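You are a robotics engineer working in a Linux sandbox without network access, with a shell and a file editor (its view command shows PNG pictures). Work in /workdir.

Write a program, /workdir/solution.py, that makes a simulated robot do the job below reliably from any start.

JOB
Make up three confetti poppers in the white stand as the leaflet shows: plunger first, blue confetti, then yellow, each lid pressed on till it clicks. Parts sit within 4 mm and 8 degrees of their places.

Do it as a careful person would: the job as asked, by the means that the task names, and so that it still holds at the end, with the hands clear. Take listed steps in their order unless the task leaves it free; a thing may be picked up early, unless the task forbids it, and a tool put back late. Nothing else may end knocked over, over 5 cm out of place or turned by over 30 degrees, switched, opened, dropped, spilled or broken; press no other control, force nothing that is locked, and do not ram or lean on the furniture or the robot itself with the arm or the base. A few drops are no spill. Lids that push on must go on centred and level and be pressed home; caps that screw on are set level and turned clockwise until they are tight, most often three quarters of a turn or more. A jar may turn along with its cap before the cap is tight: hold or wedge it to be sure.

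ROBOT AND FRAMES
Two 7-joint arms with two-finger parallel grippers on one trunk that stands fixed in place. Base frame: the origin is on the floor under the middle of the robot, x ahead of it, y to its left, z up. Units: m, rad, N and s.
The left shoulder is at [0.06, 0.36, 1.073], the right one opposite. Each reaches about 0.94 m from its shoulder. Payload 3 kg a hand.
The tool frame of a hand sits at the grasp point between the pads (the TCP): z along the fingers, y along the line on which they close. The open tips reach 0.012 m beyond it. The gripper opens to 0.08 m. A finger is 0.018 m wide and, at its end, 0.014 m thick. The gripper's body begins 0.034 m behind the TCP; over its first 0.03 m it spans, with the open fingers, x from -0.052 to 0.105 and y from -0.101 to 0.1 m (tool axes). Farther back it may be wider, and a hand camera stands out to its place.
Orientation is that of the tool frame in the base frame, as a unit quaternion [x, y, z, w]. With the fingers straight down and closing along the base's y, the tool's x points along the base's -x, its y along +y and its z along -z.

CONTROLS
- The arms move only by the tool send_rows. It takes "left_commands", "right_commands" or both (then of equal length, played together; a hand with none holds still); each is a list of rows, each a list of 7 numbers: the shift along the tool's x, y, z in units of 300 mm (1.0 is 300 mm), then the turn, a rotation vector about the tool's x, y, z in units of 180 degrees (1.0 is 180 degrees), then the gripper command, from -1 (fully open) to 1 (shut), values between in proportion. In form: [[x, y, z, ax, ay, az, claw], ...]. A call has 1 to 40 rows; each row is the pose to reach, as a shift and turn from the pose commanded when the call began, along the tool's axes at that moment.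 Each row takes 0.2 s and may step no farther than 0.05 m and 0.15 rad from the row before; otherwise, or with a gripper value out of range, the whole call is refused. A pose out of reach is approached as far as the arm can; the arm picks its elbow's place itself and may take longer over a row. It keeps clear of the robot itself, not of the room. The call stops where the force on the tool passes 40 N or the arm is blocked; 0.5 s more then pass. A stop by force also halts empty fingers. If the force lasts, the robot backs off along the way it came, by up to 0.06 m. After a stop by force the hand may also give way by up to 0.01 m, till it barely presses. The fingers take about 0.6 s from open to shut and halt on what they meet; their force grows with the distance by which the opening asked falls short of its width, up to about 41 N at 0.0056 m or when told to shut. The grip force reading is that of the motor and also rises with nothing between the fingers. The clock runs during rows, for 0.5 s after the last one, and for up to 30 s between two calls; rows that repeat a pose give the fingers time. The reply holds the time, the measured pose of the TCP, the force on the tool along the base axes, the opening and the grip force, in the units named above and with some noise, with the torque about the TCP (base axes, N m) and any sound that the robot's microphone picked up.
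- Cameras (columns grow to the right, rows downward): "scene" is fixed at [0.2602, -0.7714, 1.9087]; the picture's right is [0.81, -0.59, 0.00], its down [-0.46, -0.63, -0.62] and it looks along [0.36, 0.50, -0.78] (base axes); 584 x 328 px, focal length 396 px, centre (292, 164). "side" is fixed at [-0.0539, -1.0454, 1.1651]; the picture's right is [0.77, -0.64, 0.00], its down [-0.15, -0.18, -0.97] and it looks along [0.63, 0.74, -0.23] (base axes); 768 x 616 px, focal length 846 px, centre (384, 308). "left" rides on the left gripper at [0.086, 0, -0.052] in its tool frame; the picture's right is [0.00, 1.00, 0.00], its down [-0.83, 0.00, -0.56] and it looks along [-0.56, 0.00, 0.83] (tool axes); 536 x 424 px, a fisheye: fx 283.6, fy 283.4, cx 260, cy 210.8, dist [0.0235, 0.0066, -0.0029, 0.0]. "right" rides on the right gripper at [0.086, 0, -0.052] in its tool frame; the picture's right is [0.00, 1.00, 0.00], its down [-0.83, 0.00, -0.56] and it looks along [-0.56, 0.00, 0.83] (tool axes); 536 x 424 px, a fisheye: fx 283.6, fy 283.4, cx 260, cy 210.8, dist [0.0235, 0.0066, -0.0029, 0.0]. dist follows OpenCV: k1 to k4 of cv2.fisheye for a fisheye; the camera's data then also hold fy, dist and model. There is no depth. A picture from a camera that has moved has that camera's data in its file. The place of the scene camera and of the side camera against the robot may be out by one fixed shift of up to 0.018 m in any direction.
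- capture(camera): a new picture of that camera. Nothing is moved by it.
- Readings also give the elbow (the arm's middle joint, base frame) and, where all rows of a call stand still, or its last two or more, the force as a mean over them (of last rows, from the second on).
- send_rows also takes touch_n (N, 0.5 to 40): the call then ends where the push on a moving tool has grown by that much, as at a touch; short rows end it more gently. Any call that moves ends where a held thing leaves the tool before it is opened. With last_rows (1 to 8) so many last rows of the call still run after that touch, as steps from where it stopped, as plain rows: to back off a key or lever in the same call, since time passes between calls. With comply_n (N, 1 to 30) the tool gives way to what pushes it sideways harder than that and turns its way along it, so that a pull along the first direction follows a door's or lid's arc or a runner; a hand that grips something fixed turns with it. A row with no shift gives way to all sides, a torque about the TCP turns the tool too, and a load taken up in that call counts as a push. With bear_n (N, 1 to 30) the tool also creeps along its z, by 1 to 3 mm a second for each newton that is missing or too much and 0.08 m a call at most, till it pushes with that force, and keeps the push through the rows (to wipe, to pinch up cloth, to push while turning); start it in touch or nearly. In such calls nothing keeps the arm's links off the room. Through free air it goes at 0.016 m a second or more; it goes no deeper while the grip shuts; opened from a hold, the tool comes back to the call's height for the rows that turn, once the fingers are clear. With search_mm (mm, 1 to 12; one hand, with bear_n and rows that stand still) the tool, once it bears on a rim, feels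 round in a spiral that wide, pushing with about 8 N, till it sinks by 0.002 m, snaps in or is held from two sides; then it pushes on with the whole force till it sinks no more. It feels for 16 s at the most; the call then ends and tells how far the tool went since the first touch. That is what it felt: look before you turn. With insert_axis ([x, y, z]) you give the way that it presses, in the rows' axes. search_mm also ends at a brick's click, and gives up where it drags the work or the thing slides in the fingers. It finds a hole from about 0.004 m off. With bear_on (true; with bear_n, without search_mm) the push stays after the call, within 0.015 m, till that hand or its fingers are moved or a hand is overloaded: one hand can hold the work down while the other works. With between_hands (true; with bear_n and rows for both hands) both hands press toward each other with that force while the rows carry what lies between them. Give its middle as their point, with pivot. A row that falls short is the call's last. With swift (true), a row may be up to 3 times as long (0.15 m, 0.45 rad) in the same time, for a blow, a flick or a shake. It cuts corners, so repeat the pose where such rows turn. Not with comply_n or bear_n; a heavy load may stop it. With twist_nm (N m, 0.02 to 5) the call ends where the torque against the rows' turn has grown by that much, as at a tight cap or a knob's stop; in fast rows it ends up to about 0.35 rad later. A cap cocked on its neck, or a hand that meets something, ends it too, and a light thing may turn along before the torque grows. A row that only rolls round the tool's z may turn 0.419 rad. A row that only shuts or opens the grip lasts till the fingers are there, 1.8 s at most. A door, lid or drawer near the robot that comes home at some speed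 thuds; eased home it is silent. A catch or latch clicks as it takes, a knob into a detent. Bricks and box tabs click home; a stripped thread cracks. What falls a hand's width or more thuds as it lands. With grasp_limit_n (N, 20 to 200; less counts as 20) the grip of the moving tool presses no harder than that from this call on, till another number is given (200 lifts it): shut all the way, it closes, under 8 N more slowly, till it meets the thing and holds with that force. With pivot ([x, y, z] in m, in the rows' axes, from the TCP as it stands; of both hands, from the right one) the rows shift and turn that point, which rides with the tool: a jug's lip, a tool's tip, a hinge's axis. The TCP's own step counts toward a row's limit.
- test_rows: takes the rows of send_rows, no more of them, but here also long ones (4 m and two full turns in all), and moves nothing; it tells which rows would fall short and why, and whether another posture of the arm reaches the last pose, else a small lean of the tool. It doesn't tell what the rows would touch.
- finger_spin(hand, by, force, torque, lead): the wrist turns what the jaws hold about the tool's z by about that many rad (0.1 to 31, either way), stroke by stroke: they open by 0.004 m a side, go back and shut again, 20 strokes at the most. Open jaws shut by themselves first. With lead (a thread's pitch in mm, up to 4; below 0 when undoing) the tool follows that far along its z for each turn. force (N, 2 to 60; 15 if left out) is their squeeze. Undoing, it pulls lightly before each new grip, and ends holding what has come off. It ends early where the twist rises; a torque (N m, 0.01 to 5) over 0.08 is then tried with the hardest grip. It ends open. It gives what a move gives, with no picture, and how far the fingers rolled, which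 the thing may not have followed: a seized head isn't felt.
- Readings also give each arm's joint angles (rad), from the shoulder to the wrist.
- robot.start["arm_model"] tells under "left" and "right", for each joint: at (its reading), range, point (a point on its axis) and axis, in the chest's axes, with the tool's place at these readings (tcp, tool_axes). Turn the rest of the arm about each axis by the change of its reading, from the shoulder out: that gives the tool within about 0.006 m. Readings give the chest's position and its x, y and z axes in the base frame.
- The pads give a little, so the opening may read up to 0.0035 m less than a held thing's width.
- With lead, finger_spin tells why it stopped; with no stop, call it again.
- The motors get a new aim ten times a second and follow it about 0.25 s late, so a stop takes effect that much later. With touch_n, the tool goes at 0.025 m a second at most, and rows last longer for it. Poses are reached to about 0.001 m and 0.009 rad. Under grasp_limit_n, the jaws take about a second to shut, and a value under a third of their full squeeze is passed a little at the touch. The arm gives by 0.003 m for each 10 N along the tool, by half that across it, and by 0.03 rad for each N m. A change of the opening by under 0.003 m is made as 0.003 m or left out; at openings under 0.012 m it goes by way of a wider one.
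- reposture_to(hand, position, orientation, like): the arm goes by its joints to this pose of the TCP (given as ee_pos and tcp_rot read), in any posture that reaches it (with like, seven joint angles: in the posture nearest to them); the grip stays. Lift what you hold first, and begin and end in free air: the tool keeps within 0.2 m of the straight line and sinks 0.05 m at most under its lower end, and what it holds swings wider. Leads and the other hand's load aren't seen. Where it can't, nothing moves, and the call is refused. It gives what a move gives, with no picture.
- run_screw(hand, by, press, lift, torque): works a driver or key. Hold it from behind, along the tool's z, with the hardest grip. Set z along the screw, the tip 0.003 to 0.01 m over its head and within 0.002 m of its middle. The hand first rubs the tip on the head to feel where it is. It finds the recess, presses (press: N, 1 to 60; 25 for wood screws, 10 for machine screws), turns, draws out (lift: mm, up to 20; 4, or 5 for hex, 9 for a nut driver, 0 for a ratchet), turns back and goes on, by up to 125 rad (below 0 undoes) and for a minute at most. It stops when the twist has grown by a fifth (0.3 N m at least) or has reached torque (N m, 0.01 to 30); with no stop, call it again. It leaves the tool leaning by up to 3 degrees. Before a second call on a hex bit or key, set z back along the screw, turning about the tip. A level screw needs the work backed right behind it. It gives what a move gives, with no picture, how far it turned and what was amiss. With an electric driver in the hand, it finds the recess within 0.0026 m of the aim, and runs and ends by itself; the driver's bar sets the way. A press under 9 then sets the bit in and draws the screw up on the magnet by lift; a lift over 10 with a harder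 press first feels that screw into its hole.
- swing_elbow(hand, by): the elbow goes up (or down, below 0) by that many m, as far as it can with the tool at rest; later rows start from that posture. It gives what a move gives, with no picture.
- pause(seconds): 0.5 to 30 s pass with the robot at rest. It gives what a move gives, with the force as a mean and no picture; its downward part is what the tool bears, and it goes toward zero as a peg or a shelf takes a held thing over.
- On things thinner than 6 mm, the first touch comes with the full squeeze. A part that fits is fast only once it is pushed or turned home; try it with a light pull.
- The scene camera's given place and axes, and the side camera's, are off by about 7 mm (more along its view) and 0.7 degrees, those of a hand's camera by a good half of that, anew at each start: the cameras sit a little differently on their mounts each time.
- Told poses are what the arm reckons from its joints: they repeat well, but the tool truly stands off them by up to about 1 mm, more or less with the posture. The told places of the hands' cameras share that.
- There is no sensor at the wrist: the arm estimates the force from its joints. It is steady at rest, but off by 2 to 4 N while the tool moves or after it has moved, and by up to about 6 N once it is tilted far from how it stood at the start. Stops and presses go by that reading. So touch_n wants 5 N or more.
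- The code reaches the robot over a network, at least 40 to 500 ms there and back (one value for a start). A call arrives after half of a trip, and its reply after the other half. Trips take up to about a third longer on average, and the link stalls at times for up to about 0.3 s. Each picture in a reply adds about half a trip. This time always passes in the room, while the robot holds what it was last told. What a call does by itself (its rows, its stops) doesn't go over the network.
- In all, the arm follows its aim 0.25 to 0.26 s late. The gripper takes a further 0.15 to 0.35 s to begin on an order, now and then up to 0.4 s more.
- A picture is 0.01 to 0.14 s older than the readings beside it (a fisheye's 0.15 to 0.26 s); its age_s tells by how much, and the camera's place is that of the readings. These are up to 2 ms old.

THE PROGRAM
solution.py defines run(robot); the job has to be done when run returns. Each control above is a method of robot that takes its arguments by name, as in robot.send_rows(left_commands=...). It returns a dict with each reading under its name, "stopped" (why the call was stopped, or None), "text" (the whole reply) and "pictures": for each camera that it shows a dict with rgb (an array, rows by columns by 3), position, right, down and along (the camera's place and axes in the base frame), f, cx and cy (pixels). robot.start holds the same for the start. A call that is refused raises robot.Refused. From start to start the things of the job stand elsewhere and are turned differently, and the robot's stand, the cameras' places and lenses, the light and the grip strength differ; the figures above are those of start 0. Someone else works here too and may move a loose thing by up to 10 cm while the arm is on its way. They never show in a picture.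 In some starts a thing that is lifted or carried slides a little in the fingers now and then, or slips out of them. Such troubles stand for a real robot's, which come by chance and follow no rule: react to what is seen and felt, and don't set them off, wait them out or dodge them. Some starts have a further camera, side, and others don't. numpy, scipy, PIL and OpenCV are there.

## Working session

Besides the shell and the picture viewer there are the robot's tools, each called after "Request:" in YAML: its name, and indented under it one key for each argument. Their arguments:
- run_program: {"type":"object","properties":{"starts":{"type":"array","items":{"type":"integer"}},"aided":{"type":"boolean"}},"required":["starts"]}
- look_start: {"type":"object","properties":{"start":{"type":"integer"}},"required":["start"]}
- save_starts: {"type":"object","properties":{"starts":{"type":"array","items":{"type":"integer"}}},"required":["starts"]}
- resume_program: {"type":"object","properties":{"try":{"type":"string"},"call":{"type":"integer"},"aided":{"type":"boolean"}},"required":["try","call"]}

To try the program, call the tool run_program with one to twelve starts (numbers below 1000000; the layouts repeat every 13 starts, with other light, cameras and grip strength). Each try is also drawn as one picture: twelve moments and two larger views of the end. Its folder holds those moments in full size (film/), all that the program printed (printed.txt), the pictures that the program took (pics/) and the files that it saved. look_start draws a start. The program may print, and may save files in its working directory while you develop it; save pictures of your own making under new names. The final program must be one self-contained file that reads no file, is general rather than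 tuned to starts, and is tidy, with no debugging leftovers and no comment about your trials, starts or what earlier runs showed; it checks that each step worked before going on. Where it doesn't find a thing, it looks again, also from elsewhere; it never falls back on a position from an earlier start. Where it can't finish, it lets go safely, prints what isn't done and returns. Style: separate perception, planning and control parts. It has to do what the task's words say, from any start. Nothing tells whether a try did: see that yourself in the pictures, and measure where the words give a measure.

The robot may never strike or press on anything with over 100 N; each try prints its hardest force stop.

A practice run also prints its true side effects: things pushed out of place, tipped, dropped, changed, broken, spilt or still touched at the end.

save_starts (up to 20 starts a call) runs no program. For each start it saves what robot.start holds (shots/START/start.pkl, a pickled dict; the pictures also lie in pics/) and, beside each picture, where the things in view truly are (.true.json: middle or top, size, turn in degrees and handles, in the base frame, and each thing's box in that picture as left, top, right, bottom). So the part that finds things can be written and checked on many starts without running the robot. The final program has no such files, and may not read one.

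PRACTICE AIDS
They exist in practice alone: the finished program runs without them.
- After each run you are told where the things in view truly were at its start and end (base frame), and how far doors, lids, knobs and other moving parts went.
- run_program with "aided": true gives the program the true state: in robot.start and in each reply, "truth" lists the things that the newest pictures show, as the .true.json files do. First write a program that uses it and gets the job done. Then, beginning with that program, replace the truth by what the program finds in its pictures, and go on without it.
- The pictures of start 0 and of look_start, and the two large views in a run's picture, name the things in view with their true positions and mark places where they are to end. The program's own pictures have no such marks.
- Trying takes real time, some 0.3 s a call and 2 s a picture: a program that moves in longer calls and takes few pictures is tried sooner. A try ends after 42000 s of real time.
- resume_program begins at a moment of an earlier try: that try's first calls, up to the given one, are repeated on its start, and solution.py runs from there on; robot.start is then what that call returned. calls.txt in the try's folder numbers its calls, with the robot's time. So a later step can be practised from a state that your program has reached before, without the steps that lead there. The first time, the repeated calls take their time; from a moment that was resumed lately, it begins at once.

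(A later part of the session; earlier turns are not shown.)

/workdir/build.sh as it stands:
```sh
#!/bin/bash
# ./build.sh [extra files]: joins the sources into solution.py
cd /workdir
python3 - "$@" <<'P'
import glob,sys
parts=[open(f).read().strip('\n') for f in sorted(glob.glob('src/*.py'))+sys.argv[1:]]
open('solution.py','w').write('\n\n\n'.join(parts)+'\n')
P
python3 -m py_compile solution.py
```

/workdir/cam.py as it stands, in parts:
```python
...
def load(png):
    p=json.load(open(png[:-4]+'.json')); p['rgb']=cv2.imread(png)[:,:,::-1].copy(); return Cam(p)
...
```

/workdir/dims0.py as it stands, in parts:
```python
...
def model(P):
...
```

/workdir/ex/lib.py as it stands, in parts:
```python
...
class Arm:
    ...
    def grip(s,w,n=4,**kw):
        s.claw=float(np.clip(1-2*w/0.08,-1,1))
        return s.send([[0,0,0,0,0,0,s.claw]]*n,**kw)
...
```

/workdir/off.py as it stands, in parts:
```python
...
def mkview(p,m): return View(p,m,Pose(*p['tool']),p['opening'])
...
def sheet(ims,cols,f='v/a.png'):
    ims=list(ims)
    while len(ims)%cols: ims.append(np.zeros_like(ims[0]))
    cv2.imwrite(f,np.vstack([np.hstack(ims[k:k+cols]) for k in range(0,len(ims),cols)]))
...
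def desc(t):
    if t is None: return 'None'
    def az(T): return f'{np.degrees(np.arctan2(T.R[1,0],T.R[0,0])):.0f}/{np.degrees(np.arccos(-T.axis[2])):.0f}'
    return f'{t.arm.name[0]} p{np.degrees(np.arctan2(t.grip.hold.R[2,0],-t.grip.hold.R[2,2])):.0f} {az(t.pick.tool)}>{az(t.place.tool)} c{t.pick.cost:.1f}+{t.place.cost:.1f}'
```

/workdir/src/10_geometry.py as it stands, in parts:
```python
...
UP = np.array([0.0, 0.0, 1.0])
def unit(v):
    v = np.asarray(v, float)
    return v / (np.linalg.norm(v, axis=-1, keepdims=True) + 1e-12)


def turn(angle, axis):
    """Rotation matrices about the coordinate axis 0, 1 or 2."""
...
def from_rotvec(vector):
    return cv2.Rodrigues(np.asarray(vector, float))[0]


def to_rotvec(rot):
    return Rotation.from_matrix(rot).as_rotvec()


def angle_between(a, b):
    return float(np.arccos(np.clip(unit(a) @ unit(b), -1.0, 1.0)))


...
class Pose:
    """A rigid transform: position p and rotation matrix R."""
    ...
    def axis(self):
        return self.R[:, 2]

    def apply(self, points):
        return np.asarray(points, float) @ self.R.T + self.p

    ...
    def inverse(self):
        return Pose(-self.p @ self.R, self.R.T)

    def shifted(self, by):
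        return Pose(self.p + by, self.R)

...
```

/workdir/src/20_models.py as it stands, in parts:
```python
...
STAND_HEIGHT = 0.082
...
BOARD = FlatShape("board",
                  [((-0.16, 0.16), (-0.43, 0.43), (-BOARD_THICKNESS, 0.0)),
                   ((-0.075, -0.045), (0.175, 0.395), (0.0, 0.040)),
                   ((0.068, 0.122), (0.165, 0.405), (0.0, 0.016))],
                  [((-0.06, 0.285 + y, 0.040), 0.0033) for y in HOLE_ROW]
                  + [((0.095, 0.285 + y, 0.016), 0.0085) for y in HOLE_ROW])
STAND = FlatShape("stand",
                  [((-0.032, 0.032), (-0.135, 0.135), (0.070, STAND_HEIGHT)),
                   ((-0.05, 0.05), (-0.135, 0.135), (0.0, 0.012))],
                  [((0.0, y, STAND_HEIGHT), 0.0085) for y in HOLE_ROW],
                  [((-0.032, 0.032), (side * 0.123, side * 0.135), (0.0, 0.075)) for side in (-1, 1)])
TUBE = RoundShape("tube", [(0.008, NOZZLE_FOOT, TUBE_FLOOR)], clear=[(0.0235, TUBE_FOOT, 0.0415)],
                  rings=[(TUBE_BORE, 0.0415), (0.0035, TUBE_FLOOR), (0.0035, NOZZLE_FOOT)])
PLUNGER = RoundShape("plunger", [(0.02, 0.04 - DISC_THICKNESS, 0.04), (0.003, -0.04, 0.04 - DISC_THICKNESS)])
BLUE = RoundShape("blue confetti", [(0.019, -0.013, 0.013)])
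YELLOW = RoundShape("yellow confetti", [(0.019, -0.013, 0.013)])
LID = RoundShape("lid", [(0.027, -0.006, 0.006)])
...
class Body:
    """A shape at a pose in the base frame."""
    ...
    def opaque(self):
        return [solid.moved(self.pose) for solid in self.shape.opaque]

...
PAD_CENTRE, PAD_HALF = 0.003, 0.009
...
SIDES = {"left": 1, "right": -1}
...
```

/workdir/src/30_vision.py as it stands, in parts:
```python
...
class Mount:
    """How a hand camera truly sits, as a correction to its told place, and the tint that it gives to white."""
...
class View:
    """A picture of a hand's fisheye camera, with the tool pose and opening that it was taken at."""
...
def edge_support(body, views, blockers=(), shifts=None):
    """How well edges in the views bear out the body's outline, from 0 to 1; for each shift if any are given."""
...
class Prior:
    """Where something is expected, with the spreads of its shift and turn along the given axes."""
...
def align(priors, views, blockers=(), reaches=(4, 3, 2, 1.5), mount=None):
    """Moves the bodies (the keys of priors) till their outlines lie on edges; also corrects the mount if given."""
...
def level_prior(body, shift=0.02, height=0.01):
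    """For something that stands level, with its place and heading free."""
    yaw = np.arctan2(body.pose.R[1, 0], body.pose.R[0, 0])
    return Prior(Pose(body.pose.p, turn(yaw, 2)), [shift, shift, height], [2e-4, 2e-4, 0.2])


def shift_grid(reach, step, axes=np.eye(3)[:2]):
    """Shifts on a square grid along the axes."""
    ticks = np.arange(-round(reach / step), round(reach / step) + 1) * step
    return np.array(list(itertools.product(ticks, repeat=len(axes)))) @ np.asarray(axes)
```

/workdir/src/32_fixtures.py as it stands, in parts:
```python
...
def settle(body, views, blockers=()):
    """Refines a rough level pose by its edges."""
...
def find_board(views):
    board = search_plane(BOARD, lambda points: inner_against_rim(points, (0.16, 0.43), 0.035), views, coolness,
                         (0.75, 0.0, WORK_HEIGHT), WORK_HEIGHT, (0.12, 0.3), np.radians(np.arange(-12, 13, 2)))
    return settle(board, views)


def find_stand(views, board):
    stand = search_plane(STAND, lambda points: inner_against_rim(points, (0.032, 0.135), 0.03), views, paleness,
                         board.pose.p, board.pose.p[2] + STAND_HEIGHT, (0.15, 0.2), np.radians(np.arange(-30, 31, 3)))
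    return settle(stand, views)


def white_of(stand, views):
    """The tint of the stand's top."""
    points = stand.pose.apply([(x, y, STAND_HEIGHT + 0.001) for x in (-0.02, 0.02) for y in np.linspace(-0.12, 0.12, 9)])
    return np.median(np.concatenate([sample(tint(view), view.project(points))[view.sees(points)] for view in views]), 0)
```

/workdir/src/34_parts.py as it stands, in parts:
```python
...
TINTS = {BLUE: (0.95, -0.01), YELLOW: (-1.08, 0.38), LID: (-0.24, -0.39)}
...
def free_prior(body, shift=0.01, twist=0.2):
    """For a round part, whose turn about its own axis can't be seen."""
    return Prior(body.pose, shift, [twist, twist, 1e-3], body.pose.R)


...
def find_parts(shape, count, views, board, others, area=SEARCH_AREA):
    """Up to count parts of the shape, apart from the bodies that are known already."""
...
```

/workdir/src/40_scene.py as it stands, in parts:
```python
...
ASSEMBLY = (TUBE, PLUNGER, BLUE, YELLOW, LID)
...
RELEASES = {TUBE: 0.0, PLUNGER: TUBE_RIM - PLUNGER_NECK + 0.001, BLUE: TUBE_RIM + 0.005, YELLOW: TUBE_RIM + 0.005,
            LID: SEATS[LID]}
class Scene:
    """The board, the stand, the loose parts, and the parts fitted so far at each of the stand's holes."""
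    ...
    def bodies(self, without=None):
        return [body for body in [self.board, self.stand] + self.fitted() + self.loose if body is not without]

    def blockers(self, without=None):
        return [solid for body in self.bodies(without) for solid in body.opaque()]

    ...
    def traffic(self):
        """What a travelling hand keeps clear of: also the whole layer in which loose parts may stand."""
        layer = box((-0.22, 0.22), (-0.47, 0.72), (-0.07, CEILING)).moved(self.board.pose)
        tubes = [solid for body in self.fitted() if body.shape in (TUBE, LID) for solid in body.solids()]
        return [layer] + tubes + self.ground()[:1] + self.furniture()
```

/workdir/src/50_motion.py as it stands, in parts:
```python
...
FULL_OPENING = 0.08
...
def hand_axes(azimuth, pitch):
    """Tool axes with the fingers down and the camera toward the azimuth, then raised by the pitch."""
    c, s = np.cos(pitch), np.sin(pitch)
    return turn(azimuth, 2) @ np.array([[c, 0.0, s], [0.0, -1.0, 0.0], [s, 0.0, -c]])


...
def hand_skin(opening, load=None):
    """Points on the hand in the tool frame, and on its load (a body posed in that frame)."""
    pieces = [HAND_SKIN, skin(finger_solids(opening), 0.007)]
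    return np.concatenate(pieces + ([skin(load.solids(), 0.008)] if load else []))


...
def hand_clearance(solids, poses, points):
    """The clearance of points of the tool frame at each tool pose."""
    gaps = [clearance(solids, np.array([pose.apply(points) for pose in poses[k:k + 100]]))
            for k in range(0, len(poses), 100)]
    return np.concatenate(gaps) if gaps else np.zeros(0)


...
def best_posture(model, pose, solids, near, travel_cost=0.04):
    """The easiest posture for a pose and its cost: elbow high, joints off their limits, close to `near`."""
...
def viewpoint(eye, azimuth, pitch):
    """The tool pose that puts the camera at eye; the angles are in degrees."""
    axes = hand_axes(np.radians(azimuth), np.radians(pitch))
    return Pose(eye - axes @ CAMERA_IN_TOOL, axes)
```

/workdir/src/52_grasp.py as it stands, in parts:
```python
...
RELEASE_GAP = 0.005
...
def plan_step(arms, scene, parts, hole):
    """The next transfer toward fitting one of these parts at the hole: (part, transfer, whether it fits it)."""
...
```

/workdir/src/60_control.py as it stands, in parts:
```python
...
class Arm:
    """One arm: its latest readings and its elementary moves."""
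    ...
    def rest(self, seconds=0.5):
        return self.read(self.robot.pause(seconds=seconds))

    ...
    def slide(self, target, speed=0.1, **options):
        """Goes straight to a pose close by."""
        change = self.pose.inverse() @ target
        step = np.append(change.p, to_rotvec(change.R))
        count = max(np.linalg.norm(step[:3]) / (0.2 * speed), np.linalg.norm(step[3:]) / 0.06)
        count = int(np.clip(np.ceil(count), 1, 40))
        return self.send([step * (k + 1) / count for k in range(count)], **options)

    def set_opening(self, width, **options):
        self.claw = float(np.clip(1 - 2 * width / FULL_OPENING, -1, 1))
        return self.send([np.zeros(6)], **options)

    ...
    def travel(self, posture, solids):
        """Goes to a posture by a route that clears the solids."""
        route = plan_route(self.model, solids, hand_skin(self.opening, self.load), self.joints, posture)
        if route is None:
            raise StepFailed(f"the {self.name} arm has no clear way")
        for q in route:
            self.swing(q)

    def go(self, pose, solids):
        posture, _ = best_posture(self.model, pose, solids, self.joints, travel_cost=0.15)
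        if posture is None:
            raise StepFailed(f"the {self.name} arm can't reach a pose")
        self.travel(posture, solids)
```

```bash
cd /workdir && cat > src/36_closeup.py <<'E'
# ---------------------------------------------------------------- perception: close looks

def refit(body, views, blockers, shift=0.002, twist=0.04):
    """A round body moved a little to agree with new views, and its support there."""
    fitted = Body(body.shape, body.pose)
    align({fitted: free_prior(body, shift, twist)}, views, blockers, (6, 4, 3, 2, 1.5))
    return fitted, edge_support(fitted, views, blockers)


def refit_level(body, views, blockers, shift=0.002):
    fitted = Body(body.shape, body.pose)
    align({fitted: level_prior(body, shift, 0.001)}, views, blockers, (5, 4, 3, 2, 1.5))
    return fitted, edge_support(fitted, views, blockers)


def fit_load(load, view, blockers):
    """A held part (posed in the tool frame) where the view shows it, which may have slid or turned between the pads."""
    tool = view.tool
    shifts = shift_grid(0.012, 0.001, tool.R.T[[0, 2]])
    pads = tool @ Pose(PAD_CENTRE * UP)
    ranked = []
    for angle in np.radians(np.arange(-24, 25, 3)):
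        body = Body(load.shape, pads @ Pose(R=turn(angle, 1)) @ Pose(-PAD_CENTRE * UP) @ load.pose)
        support = edge_support(body, [view], blockers, shifts) - 0.1 * abs(angle) - 3.0 * np.linalg.norm(shifts, axis=1)
        ranked.append((support.max(), Body(load.shape, body.pose.shifted(shifts[support.argmax()]))))
    fits = []
    for _, body in sorted(ranked, key=lambda item: -item[0])[:2]:
        align({body: Prior(body.pose, [0.003, 0.001, 0.003], [0.01, 0.05, 0.01], tool.R)}, [view], blockers, (4, 3, 2, 1.5, 1.5))
        fits.append((edge_support(body, [view], blockers), body))
    support, body = max(fits, key=lambda item: item[0])
    return Body(load.shape, tool.inverse() @ body.pose), support
E
cat >> src/50_motion.py <<'E'


def view_of(point, distance, azimuth, pitch):
    """The tool pose from which the camera looks at a point; the angles are in degrees."""
    sight = hand_axes(np.radians(azimuth), np.radians(pitch)) @ CAMERA_SIGHT
    return viewpoint(point - distance * sight, azimuth, pitch)


def least_turn(start, end):
    """The smallest rotation that takes one direction into another."""
    return from_rotvec(unit(np.cross(start, end)) * angle_between(start, end))


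def aimed(tool, load, goal):
    """The tool pose, turned as little as may be, that puts the load's middle and axis on those of the goal."""
    axes = least_turn(tool.R @ load.pose.axis, goal.axis) @ tool.R
    return Pose(goal.p - axes @ load.pose.p, axes)
E
sed -i 's/^CAMERA_IN_TOOL = .*/CAMERA_IN_TOOL, CAMERA_SIGHT = np.array([0.086, 0.0, -0.052]), np.array([-0.56, 0.0, 0.83])/' src/50_motion.py
cat > src/70_job.py <<'E'
# ---------------------------------------------------------------- the job

GRIP_FORCE = 20

# Camera places over the board (x, y, height) with the hand's azimuth and pitch in degrees.
SURVEY = {"left": [((-0.07, 0.16, 0.28), -90, 0), ((-0.17, 0.05, 0.29), 175, 0), ((-0.17, 0.42, 0.27), 180, 0),
                   ((-0.04, 0.58, 0.27), 90, 5), ((0.07, 0.46, 0.28), 5, 25), ((0.07, 0.25, 0.28), -10, 25),
                   ((0.02, 0.02, 0.29), -25, 30)],
          "right": [((-0.17, -0.28, 0.28), 180, 0), ((-0.06, -0.42, 0.28), -90, 5), ((0.04, -0.33, 0.28), 5, 25),
                    ((0.0, -0.10, 0.29), 25, 30)]}
STAND_VIEWS = [(-30, 45), (-90, 15), (-150, -25), (180, 0), (120, -25), (90, 10)]


class Job:
    def __init__(self, robot):
        self.robot = robot
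        self.arms = [Arm(robot, name) for name in SIDES]
        first = [View(robot.start["pictures"][arm.name], arm.mount, arm.pose, arm.opening) for arm in self.arms]
        board = find_board(first)
        self.scene = Scene(board, Body(STAND, board.pose))
        self.active = None

    def use(self, arm):
        """Parks the other arm."""
        for other in self.arms:
            home = Pose([0.42, 0.45 * other.model.side, 1.08], hand_axes(np.pi, 0.0))
            if other is not arm and np.linalg.norm(other.pose.p - home.p) > 0.02:
                other.go(home, self.scene.traffic())

    def tour(self, arm, poses, count=None):
        """Pictures from those of the poses that the arm can get to."""
        self.use(arm)
        arm.set_opening(FULL_OPENING)
        views = []
        for pose in poses:
            if len(views) != count and arm.can_go(pose, self.scene.traffic()):
                arm.go(pose, self.scene.traffic())
                views.append(arm.look())
        return views

    def survey(self, arm):
        board = self.scene.board.pose
        return self.tour(arm, [viewpoint(board.apply(eye), azimuth, pitch) for eye, azimuth, pitch in SURVEY[arm.name]])

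    def get_bearings(self):
        scene, (left, right) = self.scene, self.arms
        views = {left: self.survey(left)}
        scene.board = settle(scene.board, views[left])
        scene.stand = find_stand(views[left], scene.board)
        views[right] = []
        for arm in self.arms:
            side = arm.model.side
            top = scene.stand.pose.apply([0.0, 0.05 * side, STAND_HEIGHT])
            views[arm] += self.tour(arm, [view_of(top, 0.2, side * azimuth, pitch) for azimuth, pitch in STAND_VIEWS])
        views[right] += self.survey(right)
        board, stand = scene.board, scene.stand
        align({board: level_prior(board), stand: level_prior(stand)}, views[left], (), (8, 8, 6, 5, 4, 3, 2, 2, 1.5), left.mount)
        copies = [Body(body.shape, body.pose) for body in (board, stand)]
        for spread, reaches in ((2e-5, (14, 12, 10, 8, 6, 5, 4, 3)), (1e-3, (3, 2, 2, 1.5))):
            align({body: Prior(body.pose, spread, 2 * spread) for body in copies}, views[right], (), reaches, right.mount)
        for arm in self.arms:
            arm.mount.white = white_of(stand, views[arm])
        self.views = views[left] + views[right]
        for shape in (BLUE, YELLOW, LID, PLUNGER, TUBE):
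            scene.loose += find_parts(shape, 3, views[right if shape in TINTS else left], board, scene.bodies()[1:])

    def take(self, part, transfer):
        arm, pick, scene = transfer.arm, transfer.pick, self.scene
        self.use(arm)
        arm.set_opening(FULL_OPENING)
        arm.travel(pick.posture, scene.traffic())
        views = [arm.look()]
        seen, support = refit(part, views, scene.blockers(part))
        log('hover', support, (seen.pose.p - part.pose.p) * 1e3, np.degrees(angle_between(seen.pose.axis, part.pose.axis)))
        held = Body(part.shape, transfer.grip.hold.inverse())
        arm.set_opening(pick.opening)
        arm.slide(aimed(pick.tool, held, seen.pose).shifted(0.03 * UP))
        views.append(arm.look())
        seen, support = refit(part, views, scene.blockers(part))
        log('near', support, (seen.pose.p - part.pose.p) * 1e3, np.degrees(angle_between(seen.pose.axis, part.pose.axis)))
        reply = arm.slide(aimed(pick.tool, held, seen.pose), touch_n=8)
        arm.look()
        arm.set_opening(0.0, grasp_limit_n=GRIP_FORCE)
        arm.rest()
        log('gripped', reply['stopped'], arm.opening, transfer.grip.width)
        scene.loose.remove(part)
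        arm.load = held
        arm.slide(pick.tool.shifted(0.02 * UP), 0.05)
        arm.slide(pick.tool.shifted(pick.rise * UP))
        self.check_load(arm)

    def check_load(self, arm):
        view = arm.look()
        old = arm.load
        arm.load, support = fit_load(arm.load, view, self.scene.blockers())
        log('load', arm.opening, support, (arm.load.pose.p - old.pose.p) * 1e3, np.degrees(to_rotvec(least_turn(old.pose.axis, arm.load.pose.axis))))
        return view

    def let_go(self, arm, stance):
        arm.set_opening(arm.opening + 2 * RELEASE_GAP + 0.002)
        arm.load = None
        arm.rest()
        arm.slide(arm.pose.shifted(stance.rise * UP))

    def set_down(self, part, transfer):
        arm, place = transfer.arm, transfer.place
        arm.travel(place.posture, self.scene.traffic())
        self.check_load(arm)
        goal = place.part.pose
        arm.slide(aimed(place.tool, arm.load, goal.shifted(0.006 * UP)))
        reply = arm.slide(aimed(place.tool, arm.load, goal.shifted(-0.002 * UP)), 0.005, touch_n=5)
        part.pose = arm.pose @ arm.load.pose
        log('set down', reply['stopped'], (part.pose.p - goal.p) * 1e3, arm.force)
        self.let_go(arm, place)
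        part.pose = goal
        self.scene.loose.append(part)

    def insert(self, part, transfer, hole):
        arm, place, scene, shape = transfer.arm, transfer.place, self.scene, part.shape
        arm.travel(place.posture, scene.traffic())
        entry = {TUBE: 0.013, PLUNGER: 0.004, BLUE: 0.008, YELLOW: 0.008, LID: 0.009}[shape]
        for above in (None, 0.012, 0.003):
            if above:
                arm.slide(aimed(place.tool, arm.load, goal.shifted((entry + above) * UP)), 0.05)
            view = self.check_load(arm)
            held = Body(shape, arm.pose @ arm.load.pose)
            stand, support = refit_level(scene.stand, [view], held.opaque() + scene.blockers(scene.stand))
            seat = Scene(scene.board, stand).seat(hole)
            log('  stand', support, (seat.p - scene.seat(hole).p) * 1e3)
            if shape is not TUBE:
                tube, support = refit(Body(TUBE, seat), [view], held.opaque() + scene.blockers(), 0.001, 0.01)
                log('  tube', support, (tube.pose.p - seat.p) * 1e3, np.degrees(tube.pose.axis[:2]))
            goal = seat @ Pose(RELEASES[shape] * UP)
        arm.slide(aimed(place.tool, arm.load, goal.shifted((entry + 0.002) * UP)), 0.01)
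        arm.rest()
        before = arm.force
        reply = arm.slide(aimed(place.tool, arm.load, goal.shifted(-(0.002 if shape is TUBE else 0.0) * UP)), 0.004, touch_n=7)
        arm.rest()
        log('inserted', reply['stopped'], ((arm.pose @ arm.load.pose).p - goal.p) * 1e3, arm.force - before)
        self.check_load(arm)
        if shape is LID:
            for k in range(6):
                reply = arm.slide(arm.pose.shifted(-0.002 * UP), 0.004)
                log('press', reply['stopped'], ((arm.pose @ arm.load.pose).p - goal.p) * 1e3, arm.force - before, reply['text'][-150:] if 'click' in reply['text'] else '')
                if 'click' in reply['text'] or arm.force[2] - before[2] > 28: break
            arm.slide(arm.pose.shifted(0.3e-3 * (arm.force[2] - before[2]) * UP), 0.01)
        self.let_go(arm, place)
        scene.poppers[hole].append(shape)
        arm.set_opening(FULL_OPENING)
        arm.look()

    def fit(self, shape, hole):
        for _ in range(3):
            part, transfer, fitting = plan_step(self.arms, self.scene, [p for p in self.scene.loose if p.shape is shape], hole)
            log('==', shape.name, hole, desc(transfer), fitting)
            self.take(part, transfer)
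            if fitting:
                return self.insert(part, transfer, hole)
            self.set_down(part, transfer)
E
python3 - <<'E'
s=open('/workdir/src/60_control.py').read()
a=s.index('    def go(self')
s=s[:a]+'''    def can_go(self, pose, solids):
        return (hand_clearance(solids, [pose], hand_skin(self.opening, self.load))[0] > 0.004
                and best_posture(self.model, pose, solids, self.joints)[0] is not None)

'''+s[a:]
open('/workdir/src/60_control.py','w').write(s)
E
cat > ex/dev.py <<'E'
import pickle,time,traceback
REC=dict(views=[],log=[]);JOB=[]
def fmt(x):
    if isinstance(x,np.ndarray): return '['+' '.join(f'{v:.1f}' for v in x.ravel())+']'
    if isinstance(x,(float,np.floating)): return f'{x:.4f}' if abs(x)<0.09 else f'{x:.2f}'
    return str(x)
def log(*a): REC['log'].append(f"{len(REC['views'])-1:3d} "+' '.join(fmt(x) for x in a))
def desc(t):
    if t is None: return 'None'
    def az(T): return f'{np.degrees(np.arctan2(T.R[1,0],T.R[0,0])):.0f}/{np.degrees(np.arccos(-T.axis[2])):.0f}'
    return f'{t.arm.name[0]} w{t.grip.width*1e3:.0f} p{np.degrees(np.arctan2(t.grip.hold.R[2,0],-t.grip.hold.R[2,2])):.0f} {az(t.pick.tool)}>{az(t.place.tool)} c{t.pick.cost:.1f}+{t.place.cost:.1f}'
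def pr(p): return (p.p.copy(),p.R.copy())
_look=Arm.look
def look(self):
    v=_look(self);sc=JOB[0].scene
    REC['views'].append(dict(jpg=cv2.imencode('.png',v.rgb.astype(np.uint8))[1],position=v.told.p,right=v.told.R[:,0],down=v.told.R[:,1],along=v.told.R[:,2],f=v.focal[0],fy=v.focal[1],cx=v.centre[0],cy=v.centre[1],dist=v.lens[:4][::-1],tool=pr(v.tool),opening=v.opening,
      arm=self.name,load=self.load and (self.load.shape.name,pr(self.load.pose)),board=pr(sc.board.pose),stand=pr(sc.stand.pose),loose=[(b.shape.name,pr(b.pose)) for b in sc.loose],poppers=[[x.name for x in p] for p in sc.poppers],joints=self.joints,force=self.force,clock=self.clock))
    return v
Arm.look=look
_read=Arm.read
def read(self,reply):
    self.clock=reply.get('clock')
    if reply.get('stopped'): log('   STOP',reply['stopped'])
    extra=[k for k in reply if 'sound' in k or 'hear' in k]
    for k in extra:
        if reply[k]: log('   SOUND',k,reply[k])
    if not extra and any(w in reply.get('text','') for w in ('click','thud','crack','heard','sound')): log('   TEXT',reply['text'][-200:].replace('\n',' / '))
    return _read(self,reply)
Arm.read=read
def dump():
    if JOB: REC['mounts']={a.name:(pr(a.mount.pose),a.mount.white) for a in JOB[0].arms}
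    pickle.dump(REC,open('rec.pkl','wb'));open('log.txt','w').write('\n'.join(REC['log'])+'\n')
E
cat > ex/x1.py <<'E'
def run(robot):
    try:
        job=Job(robot);JOB.append(job);job.get_bearings()
        log('found',[b.shape.name[:2] for b in job.scene.loose],job.scene.stand.pose.p*1e3)
        for shape in ASSEMBLY:
            for hole in ((2,1,0) if shape in TINTS else (0,1,2)):
                job.fit(shape,hole)
    except Exception: log(traceback.format_exc()[-600:])
    dump()
E
./build.sh ex/dev.py ex/x1.py
```

```text
(no output)
```

Request:
run_program:
  starts: [1]

```text
start 1: the program ran to its end; ended at 918 s after 769 calls; force stops 4, the hardest at 52 N; side effects: wk yellow on the floor; picture: runs/007_start1/film.png
truly, at the start (base frame, m): popper tube middle [0.759, 0.28, 0.79], turned -174.0 degrees; popper plunger middle [0.772, 0.471, 0.752], turned 121.0 degrees; blue confetti stack middle [0.85, -0.18, 0.762], turned -90.0 degrees; yellow confetti stack middle [0.85, -0.265, 0.762], turned -90.0 degrees; popper tube middle [0.626, 0.321, 0.79], turned -163.0 degrees; popper plunger middle [0.669, 0.425, 0.761], turned -79.0 degrees; blue confetti stack middle [0.777, -0.377, 0.762], turned -39.0 degrees; yellow confetti stack middle [0.765, -0.18, 0.762], turned -90.0 degrees; popper tube middle [0.638, 0.066, 0.79], turned -58.0 degrees; popper plunger middle [0.585, 0.217, 0.756], turned 145.0 degrees; blue confetti stack middle [0.765, -0.265, 0.762], turned -90.0 degrees; yellow confetti stack middle [0.85, -0.35, 0.762], turned -90.0 degrees; popper lid middle [0.675, -0.18, 0.755], turned -90.0 degrees; popper lid middle [0.675, -0.265, 0.755], turned -90.0 degrees; popper lid middle [0.593, -0.399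, 0.752], turned 51.0 degrees; popper kit board middle [0.75, 0.02, 0.764], turned -90.0 degrees
truly, at the end (base frame, m): popper tube middle [0.801, 0.02, 0.859], turned 127.0 degrees; popper plunger middle [0.801, 0.108, 0.801], turned 69.0 degrees; blue confetti stack middle [0.803, -0.063, 0.858], turned -126.0 degrees; yellow confetti stack middle [0.527, 0.376, 0.019], turned 76.0 degrees; popper tube middle [0.801, -0.064, 0.859], turned -164.0 degrees; popper plunger middle [0.801, -0.064, 0.805], turned 74.0 degrees; blue confetti stack middle [0.793, 0.141, 0.85], turned -63.0 degrees; yellow confetti stack middle [0.945, 0.11, 0.753], turned -100.0 degrees; popper tube middle [0.935, 0.017, 0.766], turned -29.0 degrees; popper plunger middle [0.8, 0.02, 0.805], turned 99.0 degrees; blue confetti stack middle [0.801, 0.02, 0.906], turned -13.0 degrees; yellow confetti stack middle [0.802, -0.063, 0.884], turned -58.0 degrees; popper lid middle [0.802, -0.065, 0.899], turned -46.0 degrees; popper lid middle [0.792, 0.012, 0.909], turned -125.0 degrees; popper lid middle [0.803, 0.107, 0.854], turned -167.0 degrees; popper stand middle [0.801, 0.02, 0.79], turned -90.0 degrees
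```

```bash
cd /workdir && ls runs/007_start1 && cat runs/007_start1/log.txt | cut -c1-150 | head -150
```

```text
calls.txt
film
film.png
log.txt
pics
printed.txt
rec.pkl
solution.py
 20 found ['bl', 'bl', 'bl', 'ye', 'ye', 'ye', 'li', 'li', 'li', 'pl', 'pl', 'pl', 'tu', 'tu', 'tu'] [799.4 20.0 749.1]
 20 == tube 0 l w47 p-30 140/30>140/30 c0.4+0.8 True
 21 hover 0.50 [-0.2 0.2 -0.3] 1.39
 22 near 0.47 [0.6 -0.3 0.7] 0.54
 23 gripped None 0.0469 0.0470
 24 load 0.0469 0.28 [0.4 -0.4 0.4] [0.3 1.3 -0.2]
 25 load 0.0469 0.34 [-11.9 0.0 1.7] [-0.7 -8.8 0.4]
 25   stand 0.69 [0.2 0.3 0.0]
 26 load 0.0469 0.29 [11.5 0.2 -1.9] [0.3 8.1 -0.2]
 26   stand 0.62 [0.8 0.0 0.2]
 27 load 0.0469 0.34 [0.4 0.0 0.1] [0.3 0.1 -0.2]
 27   stand 0.61 [0.5 0.2 0.2]
 27 inserted None [-0.3 0.1 0.4] [0.1 1.0 4.3]
 28 load 0.0469 0.35 [0.2 0.1 0.0] [0.0 0.1 -0.0]
 29 == tube 1 l w47 p-30 180/30>120/30 c0.5+0.6 True
 30 hover 0.66 [0.6 0.0 -1.3] 0.38
 31 near 0.61 [0.3 0.1 -0.0] 0.15
 32 gripped None 0.0465 0.0470
 33 load 0.0465 0.35 [0.3 -0.1 0.3] [-0.1 0.2 0.0]
 34 load 0.0465 0.32 [0.1 -0.6 -0.3] [0.1 0.3 -0.1]
 34   stand 0.58 [0.2 -0.0 0.2]
 35 load 0.0465 0.32 [0.1 0.1 0.0] [-0.1 -0.2 0.0]
 35   stand 0.56 [0.2 -0.2 -0.1]
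 36 load 0.0465 0.39 [1.4 0.1 -2.8] [0.2 -7.1 -0.1]
 36   stand 0.49 [0.5 -0.3 -0.0]
 36    STOP stopped in row 20 (left hand): the force on the tool changed by as much as was asked; the commanded pose now lies on the row's line, as fa
 36 inserted stopped in row 20 (left hand): the force on the tool changed by as much as was asked; the commanded pose now lies on the row's line, as f
 37 load 0.0465 0.35 [-1.9 0.1 3.3] [-0.0 5.9 0.0]
 38 == tube 2 r w70 p180 -86/9>-90/30 c0.7+0.8 False
 39 hover -0.10 [-0.8 -0.9 -0.7] 4.11
 40 near -0.12 [0.1 -0.7 -0.6] 0.74
 41 gripped None 0.0000 0.0700
 42 load 0.0000 0.09 [12.2 -0.0 -4.6] [0.2 0.0 -0.3]
 43 load 0.0000 0.19 [-10.0 -0.1 -6.3] [0.0 -0.0 0.1]
 43    STOP stopped in row 6 (right hand): the force on the tool passed its limit at 44 N (the readings are from after the stop); the commanded pose i
 43    STOP stopped in row 8 (right hand): the force on the tool changed by as much as was asked; the commanded pose now lies on the row's line, as fa
 43 set down stopped in row 8 (right hand): the force on the tool changed by as much as was asked; the commanded pose now lies on the row's line, as f
 43 == tube 2 l w47 p-30 -17/61>120/30 c0.5+0.6 True
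 44 hover 0.0315 [-1.2 0.2 0.6] 0.65
 44    STOP stopped in row 4 (left hand): the force on the tool passed its limit at 52 N (the readings are from after the stop); the commanded pose is
 45 near 0.0360 [-0.3 -0.5 -0.2] 2.04
 45    STOP stopped in row 2 (left hand): the force on the tool changed by as much as was asked; the commanded pose now lies on the row's line, as far
 46 gripped stopped in row 2 (left hand): the force on the tool changed by as much as was asked; the commanded pose now lies on the row's line, as far
 46    STOP stopped in row 3 (left hand): the force on the tool passed its limit at 40 N (the readings are from after the stop); the commanded pose is
 47 load 0.0040 0.19 [6.9 0.1 -15.6] [-0.1 25.8 0.0]
 48 load 0.0036 0.15 [-9.5 -0.1 10.6] [-0.4 3.3 0.6]
 48   stand 0.65 [0.3 0.1 0.2]
 49 load 0.0036 0.26 [8.7 0.1 9.5] [0.3 4.4 -0.6]
 49   stand 0.55 [0.7 -0.1 -0.1]
 50 load 0.0036 0.15 [4.2 0.1 10.2] [-0.3 5.4 0.5]
 50   stand 0.53 [0.4 -0.1 0.1]
 50 inserted None [0.6 -0.5 -1.5] [-0.7 -0.1 -0.7]
 51 load 0.0036 0.28 [0.4 -0.2 2.6] [-0.1 1.7 0.2]
 52 == plunger 0 l w40 p-40 1/38>140/40 c0.5+0.8 True
 53 hover 0.67 [0.1 0.1 -0.3] 1.54
 54 near 0.73 [0.2 -0.1 0.1] 1.44
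 55 gripped None 0.0386 0.0400
 56 load 0.0386 0.64 [-0.9 0.3 0.9] [-0.2 3.6 0.2]
 57 load 0.0386 0.49 [1.2 -0.5 0.6] [-0.0 -2.0 0.0]
 57   stand 0.35 [0.2 -0.2 0.1]
 57   tube 0.37 [-0.0 0.2 -0.6] [0.1 0.1]
 58 load 0.0386 0.43 [-0.5 -0.1 -0.3] [-0.1 2.2 0.0]
 58   stand 0.40 [1.1 -0.3 -0.5]
 58   tube 0.35 [-1.0 0.7 0.7] [-0.3 0.5]
 59 load 0.0386 0.53 [-5.1 -0.2 2.3] [0.2 -5.1 -0.1]
 59   stand 0.40 [1.3 -0.4 -0.5]
 59   tube 0.42 [-1.2 0.6 0.8] [-0.0 0.1]
 59    STOP stopped in row 8 (left hand): the force on the tool changed by as much as was asked; the commanded pose now lies on the row's line, as far
 59 inserted stopped in row 8 (left hand): the force on the tool changed by as much as was asked; the commanded pose now lies on the row's line, as fa
 60 load 0.0386 0.48 [-0.6 -0.0 -0.0] [0.3 0.1 -0.2]
 61 == plunger 1 l w40 p-50 -138/26>180/50 c0.5+0.7 True
 62 hover 0.69 [-1.1 0.9 -0.9] 3.78
 63 near 0.73 [-1.0 0.8 -0.6] 4.18
 64 gripped None 0.0386 0.0400
 65 load 0.0386 0.67 [-1.3 0.3 1.0] [-0.1 3.5 0.1]
 66 load 0.0386 0.52 [-0.3 -0.5 -0.2] [0.1 0.0 -0.2]
 66   stand 0.31 [0.7 -0.1 0.0]
 66   tube 0.32 [0.2 0.5 -0.5] [0.2 0.1]
 67 load 0.0386 0.51 [0.7 0.3 -0.4] [-0.0 -0.1 0.0]
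 67   stand 0.56 [0.3 -0.1 0.2]
 67   tube 0.27 [0.6 0.7 0.3] [-0.2 0.3]
 68 load 0.0386 0.52 [0.3 -0.5 -0.1] [0.1 -0.2 -0.1]
 68   stand 0.57 [0.8 -0.5 0.1]
 68   tube 0.32 [-0.0 0.8 0.1] [-0.4 0.3]
 68 inserted None [-0.0 -0.1 0.5] [-0.5 -3.4 1.1]
 69 load 0.0386 0.53 [-1.2 0.5 0.6] [-0.1 0.7 0.1]
 70 == plunger 2 l w40 p-70 -156/13>140/70 c1.1+0.7 True
 71 hover 0.65 [-0.6 -0.3 -0.1] 0.70
 72 near 0.69 [-0.3 -0.0 0.1] 0.46
 73 gripped None 0.0389 0.0400
 74 load 0.0389 0.62 [-0.9 0.5 -1.0] [0.0 1.6 -0.0]
 75 load 0.0389 0.58 [-0.6 -0.8 0.0] [0.0 0.2 -0.1]
 75   stand 0.29 [-0.2 -0.6 0.5]
 75   tube -0.0757 [0.1 0.5 -0.6] [-0.0 0.0]
 76 load 0.0389 0.60 [-0.1 -0.1 0.2] [-0.0 -0.3 0.0]
 76   stand 0.41 [0.0 0.3 0.4]
 76   tube 0.0605 [0.8 -0.5 0.1] [0.3 0.1]
 77 load 0.0389 0.59 [-0.1 0.0 -0.0] [-0.0 -0.0 0.0]
 77   stand 0.52 [0.1 0.5 0.3]
 77   tube 0.0793 [0.8 -0.5 0.2] [-0.3 -0.5]
 77 inserted None [0.2 -0.1 0.3] [0.8 -1.1 -0.4]
 78 load 0.0389 0.62 [-0.8 0.1 0.2] [0.0 0.6 -0.1]
 79 == blue confetti 2 r w38 p30 53/32>40/30 c0.7+0.9 True
 80 hover 0.65 [0.2 0.3 0.1] 2.48
 81 near 0.72 [0.3 0.2 -0.6] 2.69
 82 gripped None 0.0380 0.0380
 83 load 0.0380 0.60 [-2.3 -0.9 0.6] [0.2 -0.1 0.1]
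 84 load 0.0380 0.63 [3.3 -0.4 -1.3] [-0.0 -7.9 -0.1]
 84   stand 0.72 [-0.5 -0.1 -0.0]
 84   tube 0.29 [3.2 -1.1 -0.2] [-0.1 0.3]
 85 load 0.0380 0.64 [-0.2 -0.1 0.2] [-0.0 1.1 0.0]
 85   stand 0.73 [-0.8 -0.1 -0.1]
 85   tube 0.30 [1.8 -1.2 -0.1] [0.7 -0.2]
 86 load 0.0380 0.64 [0.3 0.2 -0.3] [0.1 -0.1 0.0]
 86   stand 0.73 [-0.8 -0.1 0.1]
 86   tube 0.34 [2.0 -0.8 0.1] [0.7 -0.1]
 86 inserted None [0.5 -0.6 0.0] [0.3 2.1 -1.0]
 87 load 0.0380 0.64 [-0.1 -0.1 -0.1] [0.0 0.1 0.0]
 88 == blue confetti 1 r w38 p20 -51/19>40/20 c0.7+0.7 True
 89 hover 0.64 [-0.1 0.6 -1.7] 1.56
 90 near 0.72 [0.3 0.4 -1.5] 3.37
 91 gripped None 0.0380 0.0380
 92 load 0.0380 0.62 [-2.1 1.0 0.4] [-0.2 -0.2 -0.1]
 93 load 0.0380 0.58 [8.2 -1.4 -3.4] [0.0 -22.5 0.1]
 93   stand 0.67 [-0.3 -0.4 -0.0]
 93   tube 0.49 [-0.0 -1.5 -0.9] [0.4 0.5]
 94 load 0.0380 0.58 [-0.1 -0.5 -0.7] [-0.1 -0.3 -0.1]
 94   stand 0.71 [-0.9 -0.6 -0.2]
 94   tube 0.36 [-1.1 -0.1 -0.2] [-0.3 -0.0]
 95 load 0.0380 0.52 [-2.5 -0.0 -2.4] [-0.1 -24.0 0.1]
 95   stand 0.70 [-0.8 -0.2 -0.3]
 95   tube 0.43 [-1.5 -1.0 -0.1] [-0.3 -0.2]
 95    STOP stopped in row 10 (right hand): the force on the tool changed by as much as was asked; the commanded pose now lies on the row's line, as f
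 95 inserted stopped in row 10 (right hand): the force on the tool changed by as much as was asked; the commanded pose now lies on the row's line, as 
 96 load 0.0380 0.57 [1.5 0.2 -2.0] [-0.0 -1.7 -0.0]
 97 == blue confetti 0 r w38 p20 71/22>30/20 c1.4+0.6 True
 98 hover 0.63 [0.5 -0.1 -0.9] 1.23
 99 near 0.71 [0.5 -0.3 -0.6] 1.53
100 gripped None 0.0376 0.0380
101 load 0.0376 0.55 [-2.6 -1.3 0.4] [0.0 -1.3 0.0]
102 load 0.0376 0.60 [-0.5 0.1 -0.3] [0.2 0.2 0.1]
102   stand 0.61 [-0.9 -0.2 -0.3]
102   tube 0.35 [-1.4 -0.7 -0.7] [0.4 0.3]
103 load 0.0376 0.58 [0.3 0.5 0.2] [0.2 -0.0 0.1]
103   stand 0.63 [-0.5 -0.3 -0.3]
103   tube 0.42 [-1.4 -0.9 -0.8] [0.5 0.4]
104 load 0.0376 0.59 [0.1 0.0 -0.4] [0.0 0.4 0.0]
104   stand 0.63 [-0.6 -0.2 -0.2]
104   tube 0.46 [-1.5 -1.0 -0.9] [0.6 0.4]
104    STOP stopped in row 11 (right hand): the force on the tool changed by as much as was asked; the commanded pose now lies on the row's line, as f
```

View /workdir/runs/007_start1/film.png

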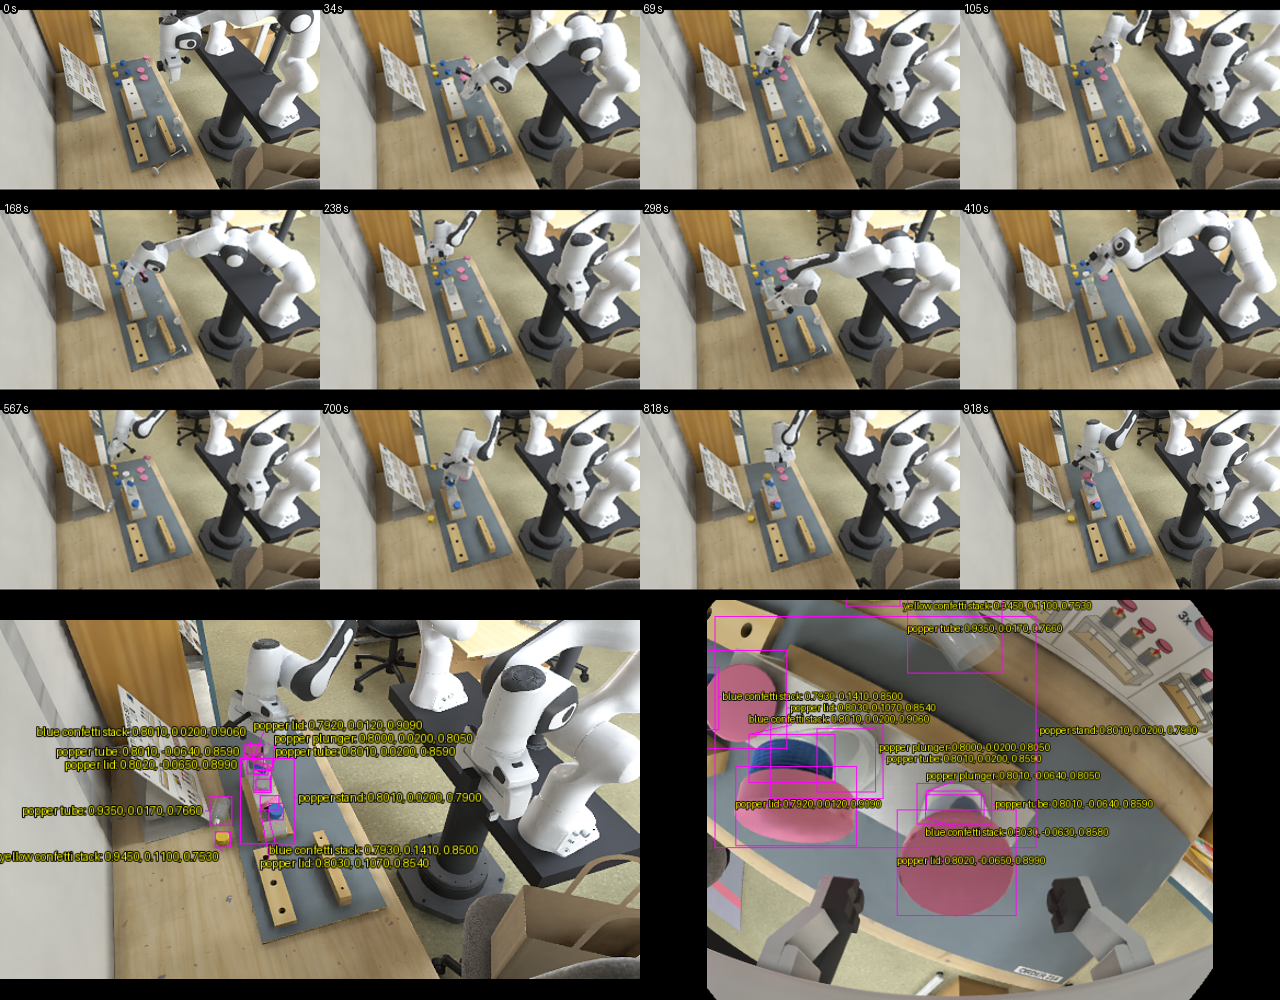

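```bash
cd /workdir
cat >> off.py <<'E'
BYNAME={s.name:s for s in ASSEMBLY}
def rec(run):
    R=pickle.load(open(glob.glob(f'runs/{run}*/rec.pkl')[0],'rb'));ms={}
    for n,(p,w) in R['mounts'].items():
        ms[n]=Mount();ms[n].pose=Pose(*p);ms[n].white=w
    class Views:
        mounts=ms;log=R['log'];raw=R['views']
        def __len__(s): return len(R['views'])
        def __getitem__(s,k):
            p=dict(R['views'][k]);p['rgb']=cv2.imdecode(p['jpg'],1);v=mkview(p,ms[p['arm']]);v.arm=p['arm']
            v.scene=Scene(Body(BOARD,Pose(*p['board'])),Body(STAND,Pose(*p['stand'])))
            v.scene.loose=[Body(BYNAME[n],Pose(*q)) for n,q in p['loose']];v.scene.poppers=[[BYNAME[n] for n in x] for x in p['poppers']]
            v.load=p['load'] and Body(BYNAME[p['load'][0]],Pose(*p['load'][1]));v.force=p['force']
            return v
    return Views()
def label(im,t):
    im=np.ascontiguousarray(im);cv2.putText(im,str(t),(4,16),0,0.55,(0,255,255),1,cv2.LINE_AA);return im
def pic(v): return v.rgb[:,:,::-1].astype(np.uint8)
E
grep -A22 "== lid 0" runs/007_start1/log.txt | cut -c1-170; export OMP_NUM_THREADS=1; python3 - <<'E'
from off import *
R=rec('007_start1')
print([(b.shape.name,np.round(b.pose.p,3),np.round(b.pose.axis,2)) for b in R[21].scene.loose if b.shape is TUBE])
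for n,m in R.mounts.items(): print(n,m.pose.p*1e3,np.degrees(to_rotvec(m.pose.R)))
sheet([label(pic(R[k]),k) for k in (22,24,25,27,29,36,54,56,57,59,60,61,75,90,92,93,95,104,105,len(R)-2)],4)
E
```

```text
151 == lid 0 r w54 p20 -10/20>30/20 c0.5+0.9 True
152 hover 0.73 [0.1 -0.1 -0.9] 1.46
153 near 0.81 [0.1 -0.0 -0.7] 0.42
154 gripped None 0.0521 0.0540
155 load 0.0521 0.66 [-2.2 0.4 3.4] [0.1 -15.3 0.0]
156 load 0.0521 0.63 [0.8 -0.6 -3.1] [0.0 16.6 0.1]
156   stand 0.68 [0.2 0.4 -0.1]
156   tube 0.58 [-0.9 -0.9 -0.7] [0.5 0.3]
157 load 0.0521 0.66 [1.9 -0.5 -0.9] [-0.0 1.7 -0.0]
157   stand 0.66 [0.4 0.3 0.0]
157   tube 0.51 [-0.8 -0.8 -0.8] [0.5 0.5]
158 load 0.0521 0.65 [0.1 -0.3 -0.1] [-0.1 0.3 -0.0]
158   stand 0.65 [0.3 0.5 -0.1]
158   tube 0.44 [-0.6 -0.5 -0.4] [-0.1 0.0]
158 inserted None [-0.5 0.0 0.2] [1.3 -0.2 2.3]
159 load 0.0521 0.65 [0.4 0.4 -0.2] [-0.0 1.3 -0.0]
159 press None [0.2 0.2 0.1] [0.2 -0.4 4.3] 
159 press None [0.6 -0.0 0.1] [0.4 -1.0 6.5] 
159 press None [0.9 0.1 -0.2] [-0.6 -1.1 9.0] 
159 press None [0.9 -0.2 -0.9] [-1.9 -1.3 8.6] 
159 press None [0.9 -0.1 -2.0] [-0.6 -1.0 10.9] 
159 press None [0.9 -0.0 -2.0] [-1.0 -1.2 14.0] 
[('tube', array([0.759, 0.28 , 0.791]), array([-0., -0.,  1.])), ('tube', array([ 0.802, -0.425,  0.748]), array([-0.99, -0.08, -0.15])), ('tube', array([0.626, 0.321, 0.79 ]), array([-0.,  0.,  1.]))]
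left [4.1943 0.4978 4.2787] [0.16   0.1195 0.1024]
right [-2.1718 -1.3478 -3.1251] [-0.0939  0.4604 -0.4741]
```

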